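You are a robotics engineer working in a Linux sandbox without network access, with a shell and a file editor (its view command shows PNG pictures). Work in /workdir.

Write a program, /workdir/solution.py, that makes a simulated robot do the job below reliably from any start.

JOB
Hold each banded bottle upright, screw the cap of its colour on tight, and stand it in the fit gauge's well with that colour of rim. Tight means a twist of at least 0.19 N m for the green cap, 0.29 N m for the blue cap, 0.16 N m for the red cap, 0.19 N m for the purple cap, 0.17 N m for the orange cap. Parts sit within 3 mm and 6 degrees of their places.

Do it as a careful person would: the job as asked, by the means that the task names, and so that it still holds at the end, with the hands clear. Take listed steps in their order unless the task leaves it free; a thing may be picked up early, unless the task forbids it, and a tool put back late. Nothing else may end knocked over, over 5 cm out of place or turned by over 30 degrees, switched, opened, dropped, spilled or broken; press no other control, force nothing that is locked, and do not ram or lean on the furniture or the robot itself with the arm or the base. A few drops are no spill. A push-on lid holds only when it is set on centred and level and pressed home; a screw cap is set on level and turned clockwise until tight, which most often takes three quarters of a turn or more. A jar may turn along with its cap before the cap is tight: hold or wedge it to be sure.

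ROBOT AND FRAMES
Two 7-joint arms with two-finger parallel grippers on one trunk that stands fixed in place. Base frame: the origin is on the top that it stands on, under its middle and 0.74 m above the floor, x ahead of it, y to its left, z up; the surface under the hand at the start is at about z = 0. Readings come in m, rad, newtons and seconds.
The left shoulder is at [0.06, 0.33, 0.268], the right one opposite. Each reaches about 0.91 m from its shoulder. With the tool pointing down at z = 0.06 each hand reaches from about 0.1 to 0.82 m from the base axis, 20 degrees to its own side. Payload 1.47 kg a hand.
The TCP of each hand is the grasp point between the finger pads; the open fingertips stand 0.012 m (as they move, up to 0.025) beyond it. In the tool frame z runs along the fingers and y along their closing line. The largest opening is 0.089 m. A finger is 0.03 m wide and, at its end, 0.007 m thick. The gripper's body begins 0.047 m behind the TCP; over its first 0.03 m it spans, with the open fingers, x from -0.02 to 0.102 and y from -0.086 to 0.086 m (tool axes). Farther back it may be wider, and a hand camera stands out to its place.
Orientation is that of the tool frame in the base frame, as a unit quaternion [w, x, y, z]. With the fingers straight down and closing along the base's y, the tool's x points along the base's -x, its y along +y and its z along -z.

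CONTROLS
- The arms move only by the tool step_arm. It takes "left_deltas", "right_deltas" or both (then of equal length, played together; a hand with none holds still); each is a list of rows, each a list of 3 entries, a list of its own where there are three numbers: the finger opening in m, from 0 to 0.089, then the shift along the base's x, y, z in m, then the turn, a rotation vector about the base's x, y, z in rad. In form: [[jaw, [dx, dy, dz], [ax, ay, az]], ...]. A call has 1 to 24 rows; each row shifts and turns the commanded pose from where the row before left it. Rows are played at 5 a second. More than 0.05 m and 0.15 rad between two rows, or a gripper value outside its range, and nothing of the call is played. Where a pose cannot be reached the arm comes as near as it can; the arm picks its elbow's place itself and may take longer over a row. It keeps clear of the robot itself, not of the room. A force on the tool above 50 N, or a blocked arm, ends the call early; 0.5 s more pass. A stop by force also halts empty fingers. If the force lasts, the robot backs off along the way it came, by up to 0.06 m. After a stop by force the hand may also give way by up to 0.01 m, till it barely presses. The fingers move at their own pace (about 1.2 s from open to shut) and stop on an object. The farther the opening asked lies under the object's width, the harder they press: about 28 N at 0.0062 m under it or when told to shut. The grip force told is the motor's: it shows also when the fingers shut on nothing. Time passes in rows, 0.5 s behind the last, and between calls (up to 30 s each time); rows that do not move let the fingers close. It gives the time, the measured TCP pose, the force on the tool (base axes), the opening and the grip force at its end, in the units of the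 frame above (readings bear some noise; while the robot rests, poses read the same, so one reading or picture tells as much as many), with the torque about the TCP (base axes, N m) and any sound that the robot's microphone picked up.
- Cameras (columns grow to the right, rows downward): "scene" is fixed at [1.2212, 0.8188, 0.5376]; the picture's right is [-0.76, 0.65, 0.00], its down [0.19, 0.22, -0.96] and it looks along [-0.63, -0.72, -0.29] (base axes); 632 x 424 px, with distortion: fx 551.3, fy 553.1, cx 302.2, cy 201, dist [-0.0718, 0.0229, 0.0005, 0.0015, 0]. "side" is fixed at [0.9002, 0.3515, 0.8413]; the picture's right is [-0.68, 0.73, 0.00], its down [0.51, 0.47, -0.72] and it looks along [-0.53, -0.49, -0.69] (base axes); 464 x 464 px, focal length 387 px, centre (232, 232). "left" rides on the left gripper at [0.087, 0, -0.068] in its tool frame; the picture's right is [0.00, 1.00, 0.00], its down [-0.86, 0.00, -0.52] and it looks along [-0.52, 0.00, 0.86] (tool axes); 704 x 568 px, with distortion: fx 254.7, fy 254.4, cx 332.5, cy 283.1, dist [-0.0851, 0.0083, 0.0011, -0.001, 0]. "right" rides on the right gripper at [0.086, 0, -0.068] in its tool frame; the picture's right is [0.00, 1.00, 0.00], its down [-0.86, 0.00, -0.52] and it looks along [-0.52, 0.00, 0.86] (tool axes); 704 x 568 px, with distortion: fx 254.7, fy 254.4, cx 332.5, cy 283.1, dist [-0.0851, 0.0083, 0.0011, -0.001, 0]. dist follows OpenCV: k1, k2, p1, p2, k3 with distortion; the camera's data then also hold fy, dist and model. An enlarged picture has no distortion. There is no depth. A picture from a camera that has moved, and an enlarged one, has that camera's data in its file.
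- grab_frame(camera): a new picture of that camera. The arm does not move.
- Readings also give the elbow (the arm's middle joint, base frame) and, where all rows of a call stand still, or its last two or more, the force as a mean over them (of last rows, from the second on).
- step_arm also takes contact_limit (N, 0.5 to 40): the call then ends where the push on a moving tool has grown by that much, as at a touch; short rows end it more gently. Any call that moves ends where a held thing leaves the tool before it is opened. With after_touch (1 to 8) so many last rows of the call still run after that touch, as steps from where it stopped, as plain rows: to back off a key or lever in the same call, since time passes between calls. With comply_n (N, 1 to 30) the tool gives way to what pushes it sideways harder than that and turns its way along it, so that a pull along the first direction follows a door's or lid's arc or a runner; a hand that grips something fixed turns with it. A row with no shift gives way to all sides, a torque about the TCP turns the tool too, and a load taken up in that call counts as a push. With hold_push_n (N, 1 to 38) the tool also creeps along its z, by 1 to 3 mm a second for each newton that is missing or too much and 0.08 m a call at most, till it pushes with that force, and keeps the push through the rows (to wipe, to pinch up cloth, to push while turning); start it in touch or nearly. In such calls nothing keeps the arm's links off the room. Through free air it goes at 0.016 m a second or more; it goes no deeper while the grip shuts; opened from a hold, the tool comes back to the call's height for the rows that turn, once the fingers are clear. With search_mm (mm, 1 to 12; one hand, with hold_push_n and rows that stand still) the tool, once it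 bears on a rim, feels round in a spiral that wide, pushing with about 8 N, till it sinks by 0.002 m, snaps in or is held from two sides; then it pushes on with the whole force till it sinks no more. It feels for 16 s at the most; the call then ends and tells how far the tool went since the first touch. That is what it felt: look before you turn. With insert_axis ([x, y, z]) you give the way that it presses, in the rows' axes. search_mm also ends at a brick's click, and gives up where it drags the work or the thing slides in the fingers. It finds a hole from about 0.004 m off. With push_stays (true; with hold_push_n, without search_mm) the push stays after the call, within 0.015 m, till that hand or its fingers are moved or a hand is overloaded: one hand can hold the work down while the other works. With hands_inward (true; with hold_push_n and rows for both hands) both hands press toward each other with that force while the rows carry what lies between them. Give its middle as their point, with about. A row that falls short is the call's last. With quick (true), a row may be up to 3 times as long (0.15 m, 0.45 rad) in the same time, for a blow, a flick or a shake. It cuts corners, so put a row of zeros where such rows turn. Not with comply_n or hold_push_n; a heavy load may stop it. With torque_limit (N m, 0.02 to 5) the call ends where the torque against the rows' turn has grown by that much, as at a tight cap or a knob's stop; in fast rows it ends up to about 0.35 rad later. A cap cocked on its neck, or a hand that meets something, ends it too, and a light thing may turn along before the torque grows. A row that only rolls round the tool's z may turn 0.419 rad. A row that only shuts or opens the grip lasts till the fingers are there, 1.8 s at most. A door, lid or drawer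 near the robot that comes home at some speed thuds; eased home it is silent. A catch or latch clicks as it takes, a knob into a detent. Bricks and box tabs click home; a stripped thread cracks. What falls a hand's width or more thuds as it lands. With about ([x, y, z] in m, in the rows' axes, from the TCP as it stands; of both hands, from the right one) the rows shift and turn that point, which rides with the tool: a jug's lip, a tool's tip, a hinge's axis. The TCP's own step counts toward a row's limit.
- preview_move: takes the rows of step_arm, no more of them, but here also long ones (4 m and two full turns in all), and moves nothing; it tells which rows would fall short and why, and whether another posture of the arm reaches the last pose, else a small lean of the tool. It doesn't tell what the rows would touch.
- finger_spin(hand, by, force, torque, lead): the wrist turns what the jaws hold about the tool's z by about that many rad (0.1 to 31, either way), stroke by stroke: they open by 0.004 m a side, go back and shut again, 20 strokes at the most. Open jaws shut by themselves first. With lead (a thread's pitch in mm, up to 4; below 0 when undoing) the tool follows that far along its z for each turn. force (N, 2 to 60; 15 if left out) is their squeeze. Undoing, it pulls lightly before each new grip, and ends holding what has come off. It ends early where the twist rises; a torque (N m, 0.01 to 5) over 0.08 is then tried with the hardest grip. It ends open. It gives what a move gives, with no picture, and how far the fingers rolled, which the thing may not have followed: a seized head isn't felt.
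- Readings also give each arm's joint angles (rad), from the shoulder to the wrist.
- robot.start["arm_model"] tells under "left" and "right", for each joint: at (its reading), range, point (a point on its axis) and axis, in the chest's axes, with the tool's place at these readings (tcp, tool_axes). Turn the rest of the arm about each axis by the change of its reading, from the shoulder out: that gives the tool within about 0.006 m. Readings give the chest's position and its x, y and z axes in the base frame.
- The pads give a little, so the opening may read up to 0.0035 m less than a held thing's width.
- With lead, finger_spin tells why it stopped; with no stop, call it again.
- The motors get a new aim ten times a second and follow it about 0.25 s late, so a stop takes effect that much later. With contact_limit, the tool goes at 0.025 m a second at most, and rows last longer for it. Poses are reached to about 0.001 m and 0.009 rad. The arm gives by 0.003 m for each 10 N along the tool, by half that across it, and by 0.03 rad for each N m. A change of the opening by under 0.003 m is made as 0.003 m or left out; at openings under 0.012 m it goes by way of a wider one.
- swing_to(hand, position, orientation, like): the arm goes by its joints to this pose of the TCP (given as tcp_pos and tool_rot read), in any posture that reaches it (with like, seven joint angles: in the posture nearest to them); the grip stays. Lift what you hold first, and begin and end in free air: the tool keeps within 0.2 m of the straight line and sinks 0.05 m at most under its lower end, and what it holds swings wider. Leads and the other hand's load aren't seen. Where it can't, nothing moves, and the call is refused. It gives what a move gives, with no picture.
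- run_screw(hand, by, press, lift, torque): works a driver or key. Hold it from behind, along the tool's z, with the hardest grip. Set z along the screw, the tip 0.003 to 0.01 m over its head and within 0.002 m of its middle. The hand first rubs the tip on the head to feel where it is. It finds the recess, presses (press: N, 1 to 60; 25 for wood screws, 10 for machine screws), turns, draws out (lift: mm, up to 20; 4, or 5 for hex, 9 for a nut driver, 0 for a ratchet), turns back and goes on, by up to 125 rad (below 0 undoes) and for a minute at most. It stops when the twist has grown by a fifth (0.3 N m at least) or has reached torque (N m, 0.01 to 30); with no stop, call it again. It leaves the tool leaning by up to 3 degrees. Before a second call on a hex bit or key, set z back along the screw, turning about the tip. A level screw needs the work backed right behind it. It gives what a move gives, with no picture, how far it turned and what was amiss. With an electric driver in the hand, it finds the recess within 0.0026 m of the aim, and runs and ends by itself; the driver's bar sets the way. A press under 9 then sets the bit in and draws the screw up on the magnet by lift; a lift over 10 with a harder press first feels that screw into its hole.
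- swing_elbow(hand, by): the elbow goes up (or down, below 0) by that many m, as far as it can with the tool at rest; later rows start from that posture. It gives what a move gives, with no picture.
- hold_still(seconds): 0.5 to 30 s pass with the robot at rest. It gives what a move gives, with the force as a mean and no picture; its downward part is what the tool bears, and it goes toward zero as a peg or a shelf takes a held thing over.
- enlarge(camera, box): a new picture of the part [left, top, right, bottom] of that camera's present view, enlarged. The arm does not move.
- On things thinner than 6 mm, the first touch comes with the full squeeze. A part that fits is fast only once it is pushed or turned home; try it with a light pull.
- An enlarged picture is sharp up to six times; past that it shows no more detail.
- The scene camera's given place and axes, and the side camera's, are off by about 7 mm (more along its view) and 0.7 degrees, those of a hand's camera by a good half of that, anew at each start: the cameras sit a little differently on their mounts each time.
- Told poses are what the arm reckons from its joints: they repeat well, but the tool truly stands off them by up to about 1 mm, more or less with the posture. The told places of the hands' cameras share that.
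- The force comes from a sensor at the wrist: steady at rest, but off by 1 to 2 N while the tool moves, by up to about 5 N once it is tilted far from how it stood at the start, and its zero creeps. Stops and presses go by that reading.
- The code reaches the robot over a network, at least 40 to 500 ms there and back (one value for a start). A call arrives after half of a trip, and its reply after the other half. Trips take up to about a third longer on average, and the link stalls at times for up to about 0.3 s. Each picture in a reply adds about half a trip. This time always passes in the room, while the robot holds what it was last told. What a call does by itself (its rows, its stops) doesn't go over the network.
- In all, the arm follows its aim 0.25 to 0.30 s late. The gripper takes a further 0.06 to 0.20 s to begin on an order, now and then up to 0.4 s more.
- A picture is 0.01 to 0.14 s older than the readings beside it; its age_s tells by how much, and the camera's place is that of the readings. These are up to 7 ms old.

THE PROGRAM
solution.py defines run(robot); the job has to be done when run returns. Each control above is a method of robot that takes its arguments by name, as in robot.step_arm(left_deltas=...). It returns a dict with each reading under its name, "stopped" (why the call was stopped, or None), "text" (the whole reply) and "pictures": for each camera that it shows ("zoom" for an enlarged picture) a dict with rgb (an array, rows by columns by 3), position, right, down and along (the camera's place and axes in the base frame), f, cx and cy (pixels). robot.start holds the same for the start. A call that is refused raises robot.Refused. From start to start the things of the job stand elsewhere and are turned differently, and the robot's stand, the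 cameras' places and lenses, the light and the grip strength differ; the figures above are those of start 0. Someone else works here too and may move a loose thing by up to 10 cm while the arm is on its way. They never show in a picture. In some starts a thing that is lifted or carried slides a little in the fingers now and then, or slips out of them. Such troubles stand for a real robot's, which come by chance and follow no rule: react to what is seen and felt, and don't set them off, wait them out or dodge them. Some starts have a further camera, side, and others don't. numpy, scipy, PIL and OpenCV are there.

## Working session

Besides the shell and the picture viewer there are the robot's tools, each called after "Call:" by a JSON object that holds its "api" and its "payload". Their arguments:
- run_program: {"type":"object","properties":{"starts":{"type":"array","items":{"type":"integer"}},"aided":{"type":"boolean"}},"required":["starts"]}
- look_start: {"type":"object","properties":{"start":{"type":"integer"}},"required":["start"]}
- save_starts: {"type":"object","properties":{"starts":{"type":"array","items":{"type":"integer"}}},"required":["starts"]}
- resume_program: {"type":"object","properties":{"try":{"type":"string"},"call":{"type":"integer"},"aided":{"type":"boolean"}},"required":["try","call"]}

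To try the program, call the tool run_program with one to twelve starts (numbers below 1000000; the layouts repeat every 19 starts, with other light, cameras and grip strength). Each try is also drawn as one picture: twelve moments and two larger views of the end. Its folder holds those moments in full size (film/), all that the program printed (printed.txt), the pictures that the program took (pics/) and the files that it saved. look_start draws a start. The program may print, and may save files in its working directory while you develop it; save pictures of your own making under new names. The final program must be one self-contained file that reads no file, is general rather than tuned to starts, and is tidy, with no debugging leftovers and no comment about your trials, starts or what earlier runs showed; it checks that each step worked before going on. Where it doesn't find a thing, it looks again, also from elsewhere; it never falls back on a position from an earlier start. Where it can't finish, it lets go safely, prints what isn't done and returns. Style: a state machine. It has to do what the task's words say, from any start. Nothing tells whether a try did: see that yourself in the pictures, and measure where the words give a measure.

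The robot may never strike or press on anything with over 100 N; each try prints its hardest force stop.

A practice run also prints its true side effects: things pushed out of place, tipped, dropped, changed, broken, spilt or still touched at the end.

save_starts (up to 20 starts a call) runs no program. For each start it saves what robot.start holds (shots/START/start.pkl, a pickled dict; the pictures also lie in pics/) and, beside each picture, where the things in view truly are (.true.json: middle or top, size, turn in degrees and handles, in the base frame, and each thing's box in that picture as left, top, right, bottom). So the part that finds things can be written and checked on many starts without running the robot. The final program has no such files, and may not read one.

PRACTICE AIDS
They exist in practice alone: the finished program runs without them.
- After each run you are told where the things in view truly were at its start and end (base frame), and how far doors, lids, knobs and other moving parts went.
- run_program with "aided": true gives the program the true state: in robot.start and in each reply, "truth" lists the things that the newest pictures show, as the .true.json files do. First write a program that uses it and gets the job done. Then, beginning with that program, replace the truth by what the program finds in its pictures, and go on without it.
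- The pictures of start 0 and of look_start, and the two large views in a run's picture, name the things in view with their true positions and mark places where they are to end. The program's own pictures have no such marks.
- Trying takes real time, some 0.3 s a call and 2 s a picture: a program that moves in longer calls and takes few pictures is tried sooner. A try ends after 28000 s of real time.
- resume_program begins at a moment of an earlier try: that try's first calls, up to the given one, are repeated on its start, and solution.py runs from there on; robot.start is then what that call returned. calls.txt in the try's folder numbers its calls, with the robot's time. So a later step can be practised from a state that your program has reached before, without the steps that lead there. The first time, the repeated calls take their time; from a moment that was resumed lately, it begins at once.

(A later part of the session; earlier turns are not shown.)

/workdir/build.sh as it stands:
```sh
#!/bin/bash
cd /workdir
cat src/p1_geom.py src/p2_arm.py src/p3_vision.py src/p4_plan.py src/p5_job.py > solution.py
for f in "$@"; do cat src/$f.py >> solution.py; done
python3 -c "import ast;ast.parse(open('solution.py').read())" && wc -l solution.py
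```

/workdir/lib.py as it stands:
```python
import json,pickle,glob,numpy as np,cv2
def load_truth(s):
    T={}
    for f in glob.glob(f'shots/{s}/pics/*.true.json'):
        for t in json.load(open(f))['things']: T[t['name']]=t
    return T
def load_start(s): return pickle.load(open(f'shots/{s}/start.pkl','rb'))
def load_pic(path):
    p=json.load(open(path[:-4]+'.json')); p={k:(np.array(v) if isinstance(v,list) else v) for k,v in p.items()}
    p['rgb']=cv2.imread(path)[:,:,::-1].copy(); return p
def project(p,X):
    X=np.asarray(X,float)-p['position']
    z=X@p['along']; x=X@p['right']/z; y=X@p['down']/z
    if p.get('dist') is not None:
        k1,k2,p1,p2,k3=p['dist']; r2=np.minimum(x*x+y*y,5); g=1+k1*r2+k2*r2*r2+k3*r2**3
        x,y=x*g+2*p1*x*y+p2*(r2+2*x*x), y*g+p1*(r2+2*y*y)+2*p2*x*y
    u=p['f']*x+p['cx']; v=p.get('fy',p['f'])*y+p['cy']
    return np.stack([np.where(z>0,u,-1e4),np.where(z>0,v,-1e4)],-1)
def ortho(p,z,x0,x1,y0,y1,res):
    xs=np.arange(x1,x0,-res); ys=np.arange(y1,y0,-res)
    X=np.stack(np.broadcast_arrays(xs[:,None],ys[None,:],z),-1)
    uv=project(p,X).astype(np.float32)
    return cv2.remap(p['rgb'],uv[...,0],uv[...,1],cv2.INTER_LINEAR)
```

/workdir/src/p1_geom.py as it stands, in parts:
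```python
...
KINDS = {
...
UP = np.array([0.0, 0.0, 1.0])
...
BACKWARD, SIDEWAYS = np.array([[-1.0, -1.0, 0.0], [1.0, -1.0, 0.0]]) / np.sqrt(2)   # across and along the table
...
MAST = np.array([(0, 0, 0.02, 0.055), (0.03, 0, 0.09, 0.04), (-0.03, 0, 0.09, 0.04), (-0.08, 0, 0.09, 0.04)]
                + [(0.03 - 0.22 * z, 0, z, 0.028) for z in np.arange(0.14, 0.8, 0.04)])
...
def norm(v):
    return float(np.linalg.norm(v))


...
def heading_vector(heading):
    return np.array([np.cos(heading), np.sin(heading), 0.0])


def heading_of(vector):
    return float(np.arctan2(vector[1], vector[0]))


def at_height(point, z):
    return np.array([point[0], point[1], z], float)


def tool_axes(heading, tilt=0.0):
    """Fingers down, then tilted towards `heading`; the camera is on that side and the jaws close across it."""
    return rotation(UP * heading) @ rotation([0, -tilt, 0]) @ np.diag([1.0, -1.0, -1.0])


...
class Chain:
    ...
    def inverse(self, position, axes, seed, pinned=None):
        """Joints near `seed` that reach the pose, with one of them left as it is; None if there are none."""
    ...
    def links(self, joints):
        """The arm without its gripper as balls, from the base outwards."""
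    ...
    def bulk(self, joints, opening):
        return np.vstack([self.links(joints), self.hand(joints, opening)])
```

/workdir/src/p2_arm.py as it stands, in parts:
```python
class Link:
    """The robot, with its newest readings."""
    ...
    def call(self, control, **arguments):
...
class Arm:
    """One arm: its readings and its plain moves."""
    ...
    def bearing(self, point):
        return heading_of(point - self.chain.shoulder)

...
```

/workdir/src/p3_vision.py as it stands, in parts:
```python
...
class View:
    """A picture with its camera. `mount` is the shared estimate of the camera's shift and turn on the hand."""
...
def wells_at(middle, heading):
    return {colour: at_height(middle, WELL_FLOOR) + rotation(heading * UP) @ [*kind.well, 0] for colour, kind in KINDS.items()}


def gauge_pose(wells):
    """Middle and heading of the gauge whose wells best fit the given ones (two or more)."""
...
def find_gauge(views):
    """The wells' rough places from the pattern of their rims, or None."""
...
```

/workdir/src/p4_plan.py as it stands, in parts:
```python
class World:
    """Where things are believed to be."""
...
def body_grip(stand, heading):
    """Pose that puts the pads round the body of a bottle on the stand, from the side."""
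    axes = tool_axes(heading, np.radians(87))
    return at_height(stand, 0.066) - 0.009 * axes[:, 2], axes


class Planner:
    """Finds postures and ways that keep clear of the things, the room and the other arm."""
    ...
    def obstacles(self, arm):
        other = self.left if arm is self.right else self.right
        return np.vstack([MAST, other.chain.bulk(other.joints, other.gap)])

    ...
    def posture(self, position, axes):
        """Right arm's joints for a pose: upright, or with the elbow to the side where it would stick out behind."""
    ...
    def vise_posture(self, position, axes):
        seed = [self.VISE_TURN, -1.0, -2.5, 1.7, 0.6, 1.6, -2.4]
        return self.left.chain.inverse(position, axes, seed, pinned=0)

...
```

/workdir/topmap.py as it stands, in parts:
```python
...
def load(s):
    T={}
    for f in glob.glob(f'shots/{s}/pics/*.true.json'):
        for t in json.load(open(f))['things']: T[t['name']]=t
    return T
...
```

View /workdir/v/m.png

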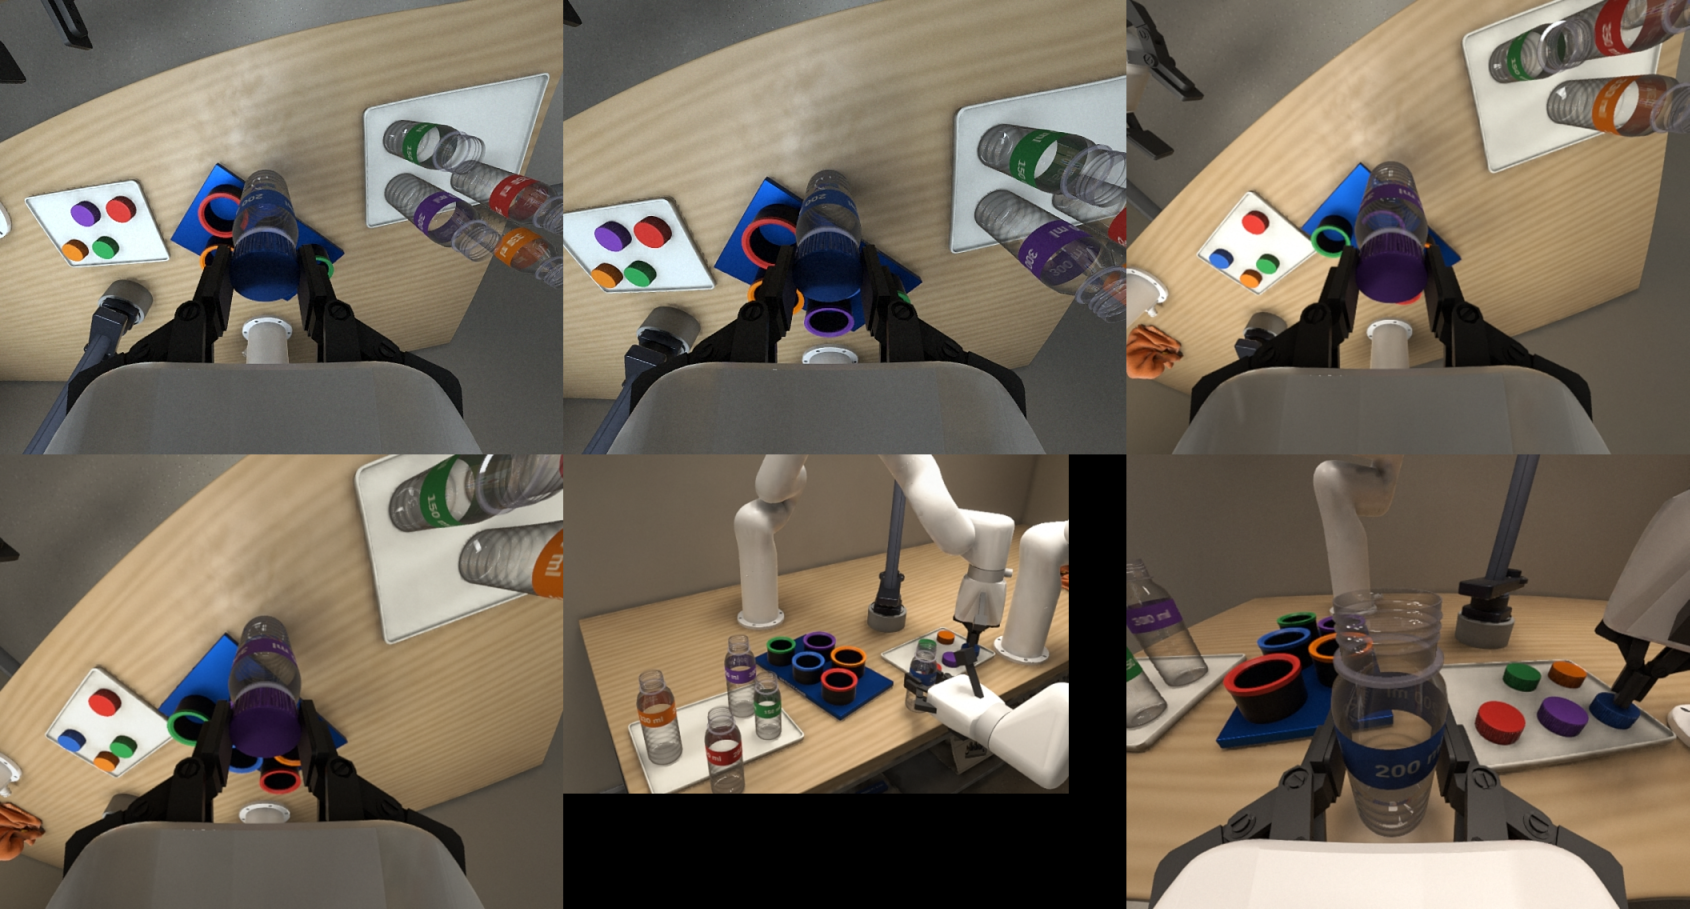

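```bash
cd /workdir && cat > o4.py <<'E'
import re,sys,glob,types
for p in('p1_geom','p2_arm','p3_vision','p4_plan'): exec(open(f'src/{p}.py').read())
from lib import *
np.set_printoptions(precision=3,suppress=True,linewidth=220)
def tfoot(T,n): t=T[n]; return np.array([*t['centre'][:2],t['foot_top_z'][0]])
def setup(lay):
    st=load_start(lay); T=load_truth(lay)
    robot=types.SimpleNamespace(start=dict(st)); link=Link(robot); L,R=Arm(link,'left'),Arm(link,'right'); w=World(); plan=Planner(w,L,R)
    g=T['fit gauge']; w.wells=wells_at(np.array(g['centre']),np.radians(g['yaw']))
    for c in KINDS:
        if c+' cap' in T: w.caps[c]=tfoot(T,c+' cap')
        if c+' banded bottle' in T: w.bottles[c]=tfoot(T,c+' banded bottle')
    link.readings['right_finger_gap']=.054
    return link,L,R,w,plan,T
if __name__=='__main__':
    for s,fs in((41,['060_right','101_right']),(43,['063_right','104_right'])):
        for f in sorted(glob.glob(f'runs/013_start{s}/pics/*.png'))[12:20]:
            if 'scene' in f: continue
            W=find_gauge([View(load_pic(f),np.zeros(6))]); print(s,f[-13:],None if W is None else gauge_pose(W)[0])
    link,L,R,w,plan,T=setup(9); stand=np.array([.33,.088,0]); p,ax=body_grip(stand,-2.356); q=plan.vise_posture(p,ax); link.readings['left_joint angles']=q; link.readings['left_finger_gap']=.05
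    balls=plan.obstacles(R); P=w.caps['blue']+.027*UP; az=R.bearing(P)
    for j7 in(-2.6,-1.57,0,.8,1.57,2,2.6):
        o=[]
        for dz in(0,.019,.06,.12):
            j=plan.posture(P+dz*UP,tool_axes(az-j7)); B=R.chain.bulk(j,.054)[6:]; D=np.linalg.norm(B[:,None,:3]-balls[None,:,:3],axis=2)-B[:,None,3]-balls[None,:,3]
            i,k=np.unravel_index(D.argmin(),D.shape); o.append(f'{D.min():.3f} ({i},{k-len(MAST)})')
        print(j7,*o)
    link,L,R,w,plan,T=setup(11); P=w.wells['red']+.162*UP
    for dz in(0,.05,.09,.13,.18):
        print(dz,plan.posture(P+dz*UP,tool_axes(R.bearing(P))))
    print(R.chain.limits.T)
E
python3 o4.py
```

```text
41 045_right.png None
41 050_right.png [ 0.362 -0.112  0.   ]
41 060_right.png [ 0.29  -0.176  0.   ]
41 /078_left.png [ 0.286 -0.172  0.   ]
41 101_right.png None
41 153_right.png None
41 159_right.png [ 0.29  -0.172  0.   ]
43 046_right.png None
43 051_right.png [ 0.45  -0.232  0.   ]
43 063_right.png [ 0.458 -0.244  0.   ]
43 /080_left.png [ 0.442 -0.232  0.   ]
43 104_right.png None
43 157_right.png [ 0.366 -0.244  0.   ]
43 163_right.png [ 0.366 -0.244  0.   ]
-2.6 0.023 (36,1) 0.023 (36,2) 0.025 (36,3) 0.023 (36,4)
-1.57 0.017 (36,1) 0.017 (36,2) 0.019 (36,3) 0.017 (36,4)
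0 -0.008 (20,2) -0.007 (20,2) -0.008 (20,3) -0.006 (20,4)
0.8 0.013 (27,1) 0.013 (27,2) 0.015 (27,3) 0.013 (27,4)
1.57 0.017 (27,1) 0.017 (27,2) 0.019 (27,3) 0.017 (27,4)
2 0.026 (30,2) 0.026 (30,3) 0.028 (30,4) 0.026 (30,5)
2.6 0.025 (30,2) 0.025 (30,3) 0.027 (30,4) 0.025 (30,5)
0 [ 0.19  -0.695  0.     2.789 -0.     1.048  0.   ]
0.05 None
0.09 None
0.13 None
0.18 [ 0.19  -0.72   0.     2.284 -0.     1.578  0.   ]
[[-3.054 -2.025 -3.054 -0.052 -3.054 -1.658 -3.054]
 [ 3.054  2.059  3.054  3.159  3.054  3.107  3.054]]
```

```bash
cd /workdir && grep -n "grab_frame" runs/013_start47/calls.txt | sed -n 12,14p; cat > src/dev_t3.py <<'E'


np.set_printoptions(precision=3,suppress=True,linewidth=220)
def run(robot):
    link=Link(robot); 
    r=link.call('hold_still',seconds=.5)
    import pickle
    robot.start.setdefault('arm_model',pickle.load(open('/workdir/shots/9/start.pkl','rb'))['arm_model']) if False else None
    pos=np.array(r['right_tcp_pos']); ax=Rotation.from_quat(np.roll(r['right_tool_rot'],-1)).as_matrix(); h0=heading_of(ax[:,0]); print(pos,h0,r['left_joint angles'])
    first=True
    for gap in(.054,):
      for d in(0,-.5,-1.0,.8,1.57,2.4,3.14,4.0):
        rows=[[gap,[0,0,0],[0,0,d]]]+[[gap,[0,0,-.01],[0,0,0]]]*6
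        t=robot.preview_move(right_deltas=rows)['text']; print(d,t[:400].replace('\n',' | '))
    for dx,dy in((0,-.01),(0,-.02),(0,-.03)):
        rows=[[gap,[dx,dy,0],[0,0,0]]]+[[gap,[0,0,-.01],[0,0,0]]]*6
        t=robot.preview_move(right_deltas=rows)['text']; print(dx,dy,t[:300].replace('\n',' | '))
E
./build.sh dev_t3
```

```text
61:61 106.8 s grab_frame
80:80 135.9 s grab_frame
84:84 141.8 s grab_frame
1189 solution.py
```

Call:
{"api": "resume_program", "payload": {"try": "013_start47", "call": 80, "aided": true}}

```text
start 47: the program ran to its end; ended at 139 s after 12 calls; force stops 0; side effects: test blue is still touched; picture: runs/014_start47/film.png
truly, at the start (base frame, m): fit gauge middle [0.272, -0.12, 0.027], turned 57.0 degrees; green banded bottle middle [0.479, -0.172, 0.065], turned 135.0 degrees; blue banded bottle middle [0.379, -0.347, 0.069], turned 100.0 degrees; red banded bottle middle [0.612, -0.196, 0.075], turned -54.0 degrees; purple banded bottle middle [0.43, -0.239, 0.083], turned 65.0 degrees; orange banded bottle middle [0.575, -0.326, 0.085], turned 99.0 degrees; green cap middle [0.113, 0.106, 0.013], turned 50.0 degrees; blue cap middle [0.106, 0.206, 0.013], turned 50.0 degrees; red cap middle [0.213, 0.115, 0.013], turned 50.0 degrees; purple cap middle [0.16, 0.161, 0.013], turned 50.0 degrees; orange cap middle [0.06, 0.151, 0.013], turned 50.0 degrees; bottle tray middle [0.506, -0.265, 0.006], turned 135.0 degrees; cap tray middle [0.136, 0.133, 0.006], turned 140.0 degrees
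truly, at the end (base frame, m): fit gauge middle [0.272, -0.12, 0.027], turned 57.0 degrees; green banded bottle middle [0.479, -0.172, 0.065], turned 135.0 degrees; blue banded bottle middle [0.331, 0.089, 0.069], turned 162.0 degrees; red banded bottle middle [0.612, -0.196, 0.075], turned -54.0 degrees; purple banded bottle middle [0.43, -0.239, 0.083], turned 65.0 degrees; orange banded bottle middle [0.575, -0.326, 0.085], turned 99.0 degrees; green cap middle [0.113, 0.106, 0.013], turned 50.0 degrees; blue cap middle [0.106, 0.206, 0.013], turned 50.0 degrees; red cap middle [0.213, 0.115, 0.013], turned 50.0 degrees; purple cap middle [0.16, 0.161, 0.013], turned 50.0 degrees; orange cap middle [0.06, 0.151, 0.013], turned 50.0 degrees; cap tray middle [0.136, 0.133, 0.006], turned 140.0 degrees; bottle tray middle [0.506, -0.265, 0.006], turned 135.0 degrees; centring finger middle [0.016, 0.143, -0.306], turned 135.0 degrees; centring finger middle [0.055, 0.104, -0.306], turned 135.0 degrees; centring finger middle [0.093, 0.065, -0.306], turned 135.0 degrees
[0.107 0.205 0.091] -0.09203079597268687 [2.553, -0.962, -2.417, 2.068, 0.52, 1.4, -2.527]
0 right hand would fall short: row 6, 7 (row 6: the arm would meet the robot's body; short by 0.009 m and 0.0 rad; no clear posture reaches the last pose from here; it does with the tool turned by [0.262, -0.017, 0.0] rad about the base axes)
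-0.5 every row is in reach
-1.0 every row is in reach
0.8 right hand would fall short: row 1, 2, 3, 4, 5, 6, 7 (row 1: the arm would meet the robot's body; short by 0.0 m and 0.75 rad; no clear posture reaches the last pose from here; it does with the tool turned by [0.192, 0.175, 0.0] rad about the base axes)
1.57 right hand would fall short: row 1, 2, 3, 4, 5, 6, 7 (row 1: the arm would meet the robot's body; short by 0.0 m and 1.536 rad; no clear posture reaches the last pose from here; it does with the tool turned by [0.209, 0.175, 0.0] rad about the base axes)
2.4 right hand would fall short: row 1, 2, 3, 4, 5, 6, 7 (row 1: the arm would meet the robot's body; short by 0.0 m and 2.356 rad; no clear posture reaches the last pose from here; it does with the tool turned by [0.384, 0.349, 0.0] rad about the base axes)
3.14 right hand would fall short: row 1, 2, 3, 4, 5, 6, 7 (row 1: the arm would meet the robot's body; short by 0.0 m and 3.089 rad; no clear posture reaches the last pose from here; it does with the tool turned by [0.017, 0.262, 0.0] rad about the base axes)
4.0 right hand would fall short: row 1, 2, 3, 4, 5, 6, 7 (row 1: the arm would meet the robot's body; short by 0.0 m and 3.962 rad; another posture of the arm reaches the last pose)
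0 -0.01 right hand would fall short: row 7 (row 7: the arm would meet the robot's body; short by 0.009 m and 0.0 rad; no clear posture reaches the last pose from here; it does with the tool turned by [0.262, -0.017, 0.0] rad about the base axes)
0 -0.02 every row is in reach
0 -0.03 every row is in reach
```

```bash
cd /workdir && cat > o5.py <<'E'
exec(open('o4.py').read().split("if __name__")[0])
link,L,R,w,plan,T=setup(11); ch=R.chain
def back(j): l=ch.links(j); return (l[:,:3]@BACKWARD+l[:,3]).max()
for b in(-10,10,30,50,70):
  for r in(.14,.17,.2,.23,.26,.3):
    o=[]
    for z in(.15,.2,.27,.37):
        P=at_height(ch.shoulder,z)+r*heading_vector(np.radians(b)); res=[]
        for sw in(0,-.5,.5,-.9,.9,-1.3,1.3,-1.7,1.7):
            j=ch.inverse(P,tool_axes(np.radians(b)),[np.radians(b)-sw,-.1,sw,1.5,0,1.2,0],pinned=2)
            res.append(np.inf if j is None else back(j))
        k=int(np.argmin(res)); o.append(f'{res[0]:.3f}/{res[k]:.3f}@{k}')
    print(b,r,*o)
E
python3 o5.py
```

```text
-10 0.14 inf/inf@0 0.454/0.241@2 0.448/0.448@0 0.433/0.433@0
-10 0.17 0.442/0.302@2 0.441/0.247@2 0.436/0.241@2 0.422/0.422@0
-10 0.2 0.420/0.241@4 0.425/0.267@2 0.422/0.241@2 0.410/0.410@0
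-10 0.23 0.398/0.241@4 0.406/0.276@2 0.407/0.241@2 0.397/0.241@2
-10 0.26 0.375/0.241@4 0.386/0.241@4 0.390/0.255@2 0.383/0.241@2
-10 0.3 0.347/0.241@4 0.360/0.241@4 0.367/0.268@2 0.363/0.248@2
10 0.14 inf/inf@0 0.507/0.305@2 0.497/0.497@0 0.476/0.476@0
10 0.17 0.488/0.388@2 0.488/0.341@2 0.481/0.241@2 0.461/0.461@0
10 0.2 0.458/0.241@4 0.464/0.349@2 0.461/0.290@2 0.444/0.444@0
10 0.23 0.426/0.241@4 0.437/0.344@2 0.439/0.312@2 0.425/0.241@2
10 0.26 0.394/0.243@4 0.409/0.241@4 0.415/0.317@2 0.405/0.279@2
10 0.3 0.353/0.245@4 0.372/0.241@4 0.382/0.313@2 0.376/0.295@2
30 0.14 inf/inf@0 0.527/0.400@2 0.516/0.516@0 0.491/0.491@0
30 0.17 0.506/0.456@2 0.505/0.423@2 0.497/0.325@2 0.473/0.473@0
30 0.2 0.470/0.309@4 0.477/0.418@2 0.474/0.372@2 0.453/0.453@0
30 0.23 0.432/0.322@4 0.445/0.400@2 0.448/0.379@2 0.431/0.317@2
30 0.26 0.394/0.315@4 0.412/0.241@4 0.419/0.371@2 0.407/0.338@2
30 0.3 0.353/0.303@4 0.369/0.283@4 0.380/0.349@2 0.373/0.335@2
50 0.14 inf/inf@0 0.519/0.394@1 0.507/0.507@0 0.481/0.481@0
50 0.17 0.497/0.455@1 0.496/0.419@1 0.487/0.330@1 0.463/0.463@0
50 0.2 0.460/0.338@3 0.467/0.415@1 0.463/0.371@1 0.442/0.442@0
50 0.23 0.422/0.354@3 0.434/0.403@1 0.437/0.381@1 0.422/0.327@1
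50 0.26 0.394/0.349@3 0.408/0.314@3 0.413/0.377@1 0.404/0.342@1
50 0.3 0.356/0.330@3 0.373/0.325@3 0.383/0.361@1 0.377/0.343@1
70 0.14 inf/inf@0 0.494/0.324@1 0.483/0.483@0 0.459/0.459@0
70 0.17 0.473/0.383@1 0.473/0.341@1 0.465/0.308@1 0.443/0.443@0
70 0.2 0.440/0.308@3 0.447/0.350@1 0.443/0.319@1 0.424/0.424@0
70 0.23 0.406/0.312@3 0.417/0.347@1 0.419/0.325@1 0.405/0.308@1
70 0.26 0.380/0.313@3 0.392/0.307@3 0.397/0.326@1 0.389/0.313@1
70 0.3 0.346/0.311@3 0.361/0.308@3 0.370/0.322@1 0.365/0.317@1
```

```bash
cd /workdir && cat build.sh && wc -l src/*.py && cat src/p1_geom.py src/p2_arm.py
```

```text
#!/bin/bash
cd /workdir
cat src/p1_geom.py src/p2_arm.py src/p3_vision.py src/p4_plan.py src/p5_job.py > solution.py
for f in "$@"; do cat src/$f.py >> solution.py; done
python3 -c "import ast;ast.parse(open('solution.py').read())" && wc -l solution.py
  112 src/dev_job1.py
   35 src/dev_log.py
   16 src/dev_t1.py
   21 src/dev_t2.py
   17 src/dev_t3.py
  181 src/p1_geom.py
  100 src/p2_arm.py
  261 src/p3_vision.py
  192 src/p4_plan.py
  438 src/p5_job.py
 1373 total
"""Caps five banded bottles and stands each in its well of the fit gauge.

The right hand looks, carries and screws; the left hand is the vise. Job is the state machine.
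All places come from the pictures of this run; the constants are sizes of the parts and the robot.
"""
from dataclasses import dataclass
from enum import Enum, auto

import cv2
import numpy as np
from scipy.optimize import least_squares
from scipy.spatial.transform import Rotation


@dataclass(frozen=True)
class Kind:
    hue: float      # degrees
    spread: float   # how far the hue may be off
    pale: float     # least saturation
    radius: float   # of the bottle's body
    height: float   # of the bottle without its cap
    band: float     # height of the band's middle
    tight: float    # twist asked for, N m
    well: tuple     # middle of its well in the gauge's own axes


KINDS = {
    "green": Kind(128, 42, 0.22, 0.0235, 0.122, 0.0648, 0.19, (-0.088, -0.038)),
    "blue": Kind(220, 24, 0.28, 0.0250, 0.138, 0.0785, 0.29, (0.0, -0.038)),
    "red": Kind(357, 16, 0.36, 0.0265, 0.150, 0.0880, 0.16, (0.088, -0.038)),
    "purple": Kind(286, 40, 0.20, 0.0280, 0.158, 0.0946, 0.19, (-0.044, 0.038)),
    "orange": Kind(25, 11, 0.60, 0.0290, 0.162, 0.0980, 0.17, (0.044, 0.038)),
}
CAP_RADIUS, CAP_HEIGHT, CAP_SEAT = 0.021, 0.018, 0.016   # a tight cap's edge is CAP_SEAT under the mouth
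NECK_RADIUS, SHOULDER_DEPTH, BAND_WIDTH = 0.017, 0.036, 0.027
TRAY_FLOOR = 0.004
GAUGE_HALF, WELL_FLOOR, RIM_TOP, RIM_WIDTH = (0.135, 0.082), 0.014, 0.054, 0.007

UP = np.array([0.0, 0.0, 1.0])
CAMERA_IN_TOOL = np.array([0.086, 0.0, -0.068])
BACKWARD, SIDEWAYS = np.array([[-1.0, -1.0, 0.0], [1.0, -1.0, 0.0]]) / np.sqrt(2)   # across and along the table
BACK_LIMIT = 0.44                       # room behind the robot
WIDE, NARROW = 0.086, 0.054             # jaw openings: for a bottle's body, for a neck or a cap
MAST = np.array([(0, 0, 0.02, 0.055), (0.03, 0, 0.09, 0.04), (-0.03, 0, 0.09, 0.04), (-0.08, 0, 0.09, 0.04)]
                + [(0.03 - 0.22 * z, 0, z, 0.028) for z in np.arange(0.14, 0.8, 0.04)])


class Trouble(Exception):
    """A step did not go as it should."""


def norm(v):
    return float(np.linalg.norm(v))


def wrap(angle):
    return (angle + np.pi) % (2 * np.pi) - np.pi


def rotation(vector):
    return cv2.Rodrigues(np.asarray(vector, float))[0]


def rotation_vector(matrix):
    return Rotation.from_matrix(matrix).as_rotvec()


def heading_vector(heading):
    return np.array([np.cos(heading), np.sin(heading), 0.0])


def heading_of(vector):
    return float(np.arctan2(vector[1], vector[0]))


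def at_height(point, z):
    return np.array([point[0], point[1], z], float)


def tool_axes(heading, tilt=0.0):
    """Fingers down, then tilted towards `heading`; the camera is on that side and the jaws close across it."""
    return rotation(UP * heading) @ rotation([0, -tilt, 0]) @ np.diag([1.0, -1.0, -1.0])


def fingertip(opening):
    """How far the fingertips stand beyond the TCP."""
    return float(np.interp(opening, [0, 0.04, 0.05, 0.089], [0.025, 0.023, 0.022, 0.012]))


def hand_balls(opening):
    """The gripper as balls (x, y, z, radius) in tool axes."""
    tip, half = fingertip(opening), opening / 2
    balls = [(0, 0, -0.075, 0.028), (0, 0, -0.15, 0.044), (0.092, 0, -0.081, 0.021), (0.062, 0, -0.115, 0.022)]
    for side in (-1, 1):
        for x in (-0.008, 0.008):
            balls += [(x, side * (half + 0.005), tip - 0.006, 0.007), (x, side * (half + 0.007), tip - 0.022, 0.008)]
        balls += [(0, side * (half + 0.014), tip - 0.044, 0.016), (0, side * (0.036 + 0.72 * half), tip - 0.074, 0.02),
                  (0, side * 0.028, -0.075, 0.027), (0, side * 0.016, -0.11, 0.038), (-0.036, side * 0.014, -0.102, 0.022)]
    return np.array(balls)


def placed(balls, position, axes):
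    return np.column_stack([balls[:, :3] @ axes.T + position, balls[:, 3]])


def gap_between(balls, others):
    spans = np.linalg.norm(balls[:, None, :3] - others[None, :, :3], axis=2)
    return float((spans - balls[:, None, 3] - others[None, :, 3]).min())


def gap_to_posts(balls, posts):
    """Least gap between balls and upright cylinders (x, y, radius, top)."""
    if not len(posts):
        return 1.0
    out = np.linalg.norm(balls[:, None, :2] - posts[None, :, :2], axis=2) - posts[None, :, 2]
    over = balls[:, None, 2] - posts[None, :, 3]
    spans = np.hypot(np.maximum(out, 0), np.maximum(over, 0)) + np.minimum(np.maximum(out, over), 0)
    return float((spans - balls[:, None, 3]).min())


class Chain:
    """Kinematics and bulk of one arm."""

    def __init__(self, start, name):
        model, chest = start["arm_model"][name], np.array(start["chest axes"]).T
        origin = np.array(start["chest position"])
        self.zero, self.limits = np.array(model["at"]), np.array(model["range"])
        self.points = np.array(model["point"]) @ chest.T + origin
        self.axes = np.array(model["axis"]) @ chest.T
        self.axes /= np.linalg.norm(self.axes, axis=1)[:, None]
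        self.tcp, self.tool = chest @ model["tcp"] + origin, chest @ np.array(model["tool_axes"]).T
        self.mirror = 1 if name == "right" else -1
        self.shoulder = self.points[1]

    def forward(self, joints):
        """TCP, tool axes, and each joint's point and axis."""
        turn, shift, points, axes = np.eye(3), np.zeros(3), [], []
        for point, axis, angle in zip(self.points, self.axes, joints - self.zero):
            points.append(turn @ point + shift)
            axes.append(turn @ axis)
            step = rotation(axes[-1] * angle)
            turn, shift = step @ turn, step @ (shift - points[-1]) + points[-1]
        return turn @ self.tcp + shift, turn @ self.tool, np.array(points), np.array(axes)

    def inverse(self, position, axes, seed, pinned=None):
        """Joints near `seed` that reach the pose, with one of them left as it is; None if there are none."""
        joints, free = np.array(seed, float), [i for i in range(7) if i != pinned]
        for _ in range(50):
            tcp, tool, points, turn_axes = self.forward(joints)
            error = np.r_[position - tcp, 0.3 * rotation_vector(axes @ tool.T)]
            if norm(error) < 2e-4:
                return joints
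            jacobian = np.vstack([np.cross(turn_axes, tcp - points).T, 0.3 * turn_axes.T])[:, free]
            step = jacobian.T @ np.linalg.solve(jacobian @ jacobian.T + 1e-4 * np.eye(6), error)
            joints[free] += step * min(1.0, 0.4 / np.abs(step).max())
            joints = np.clip(joints, self.limits[:, 0] + 0.08, self.limits[:, 1] - 0.08)
        return None

    def links(self, joints):
        """The arm without its gripper as balls, from the base outwards."""
        _, tool, points, axes = self.forward(joints)
        shoulder, elbow, wrist, flange = points[[1, 3, 5, 6]]
        _, side, upper, hinge, fore, cross, _ = axes * self.mirror
        balls = []
        for first, last, radius, count in (
                (shoulder - 0.25 * UP, shoulder, 0.05, 6),
                (shoulder + 0.065 * side, shoulder + 0.055 * side + 0.1 * upper, 0.052, 3),
                (shoulder + 0.14 * upper + 0.02 * side, shoulder + 0.25 * upper, 0.048, 3),
                (elbow, elbow - 0.065 * hinge, 0.05, 2),
                (wrist - 0.29 * fore - 0.045 * hinge, wrist - 0.21 * fore, 0.047, 3),
                (wrist - 0.16 * fore - 0.03 * cross, wrist - 0.11 * fore - 0.055 * cross, 0.042, 2),
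                (wrist - 0.06 * fore - 0.02 * cross, wrist, 0.047, 2),
                (flange - 0.097 * tool[:, 2], flange, 0.044, 3)):
            balls += [(*(first + (last - first) * t), radius) for t in np.linspace(0, 1, count)]
        return np.array(balls)

    def hand(self, joints, opening):
        return placed(hand_balls(opening), *self.forward(joints)[:2])

    def bulk(self, joints, opening):
        return np.vstack([self.links(joints), self.hand(joints, opening)])


class Link:
    """The robot, with its newest readings."""

    def __init__(self, robot):
        self.robot, self.readings = robot, robot.start

    def call(self, control, **arguments):
        try:
            reply = getattr(self.robot, control)(**arguments)
        except self.robot.Refused as refusal:
            raise Trouble(f"{control} was refused: {refusal}") from refusal
        if "right_tcp_pos" in reply:
            self.readings = reply
        return reply


class Arm:
    """One arm: its readings and its plain moves."""

    def __init__(self, link, name):
        self.link, self.name = link, name
        self.chain = Chain(link.robot.start, name)
        self.opening = min(0.089, self.gap)

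    def reading(self, what):
        return np.array(self.link.readings[f"{self.name}_{what}"], float)

    position = property(lambda self: self.reading("tcp_pos"))
    joints = property(lambda self: self.reading("joint angles"))
    force = property(lambda self: self.reading("wrist_force"))
    gap = property(lambda self: float(self.reading("finger_gap")))
    twist = property(lambda self: float(self.reading("wrist_torque")[2]))

    @property
    def axes(self):
        return Rotation.from_quat(np.roll(self.reading("tool_rot"), -1)).as_matrix()

    def bearing(self, point):
        return heading_of(point - self.chain.shoulder)

    def holds(self):
        return self.opening == 0 and self.gap > 0.02

    def grips(self, radius):
        return self.holds() and abs(self.gap + 0.0005 - 2 * radius) < 0.0035

    def step(self, shift=(0, 0, 0), turn=(0, 0, 0), pace=0.03, turn_pace=0.12, **options):
        """Shifts and turns the tool in even rows; returns why it stopped early, or None."""
        count = max(1, int(np.ceil(max(norm(shift) / pace, norm(turn) / turn_pace))))
        row = [self.opening, (np.array(shift) / count).tolist(), (np.array(turn) / count).tolist()]
        for done in range(0, count, 24):
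            rows = {f"{self.name}_deltas": [row] * min(24, count - done)}
            stopped = self.link.call("step_arm", **rows, **options)["stopped"]
            if stopped:
                return stopped
        return None

    def set_jaws(self, opening):
        self.opening = opening
        self.step()

    def glide(self, position, axes=None, within=0.003, **options):
        """Goes straight to a pose and checks that it got there."""
        axes = self.axes if axes is None else axes
        for _ in range(3):
            stopped = self.step(position - self.position, rotation_vector(axes @ self.axes.T), **options)
            if stopped:
                raise Trouble(f"the {self.name} arm {stopped}")
            if norm(position - self.position) < within:
                return
        if norm(position - self.position) > within + 0.002:
            raise Trouble(f"the {self.name} arm falls short of {position.round(3)}")

    def lower(self, depth, force):
        """Goes down until it touches; returns whether it did."""
        stopped = self.step(-depth * UP, pace=0.0025, contact_limit=force)
        return stopped is not None

    def wiggle_in(self, width):
        """Feels round in a spiral that many mm wide for the hole that the held thing has missed."""
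        rows = {f"{self.name}_deltas": [[self.opening, [0, 0, 0], [0, 0, 0]]] * 4}
        self.link.call("step_arm", **rows, hold_push_n=5, search_mm=width)

    def rise(self, height):
        self.glide(self.position + height * UP, within=0.006)

    def swing(self, goal, stride=0.9):
        """Goes by its joints to a posture, in stages short enough to keep to the planned way."""
        first = self.joints
        stages = int(np.ceil(np.abs(goal - first)[:6].max() / stride + 1e-6))
        for stage in range(1, stages + 1):
            joints = first + (goal - first) * stage / stages
            position, axes, points, _ = self.chain.forward(joints)
            orientation = np.roll(Rotation.from_matrix(axes).as_quat(), 1)
            stopped = self.link.call("swing_to", hand=self.name, position=position.tolist(),
                                     orientation=orientation.tolist(), like=joints.tolist())["stopped"]
            if stopped or np.abs(self.chain.forward(self.joints)[2] - points).max() > 0.09:
                raise Trouble(f"the {self.name} arm did not swing as planned ({stopped})")
```

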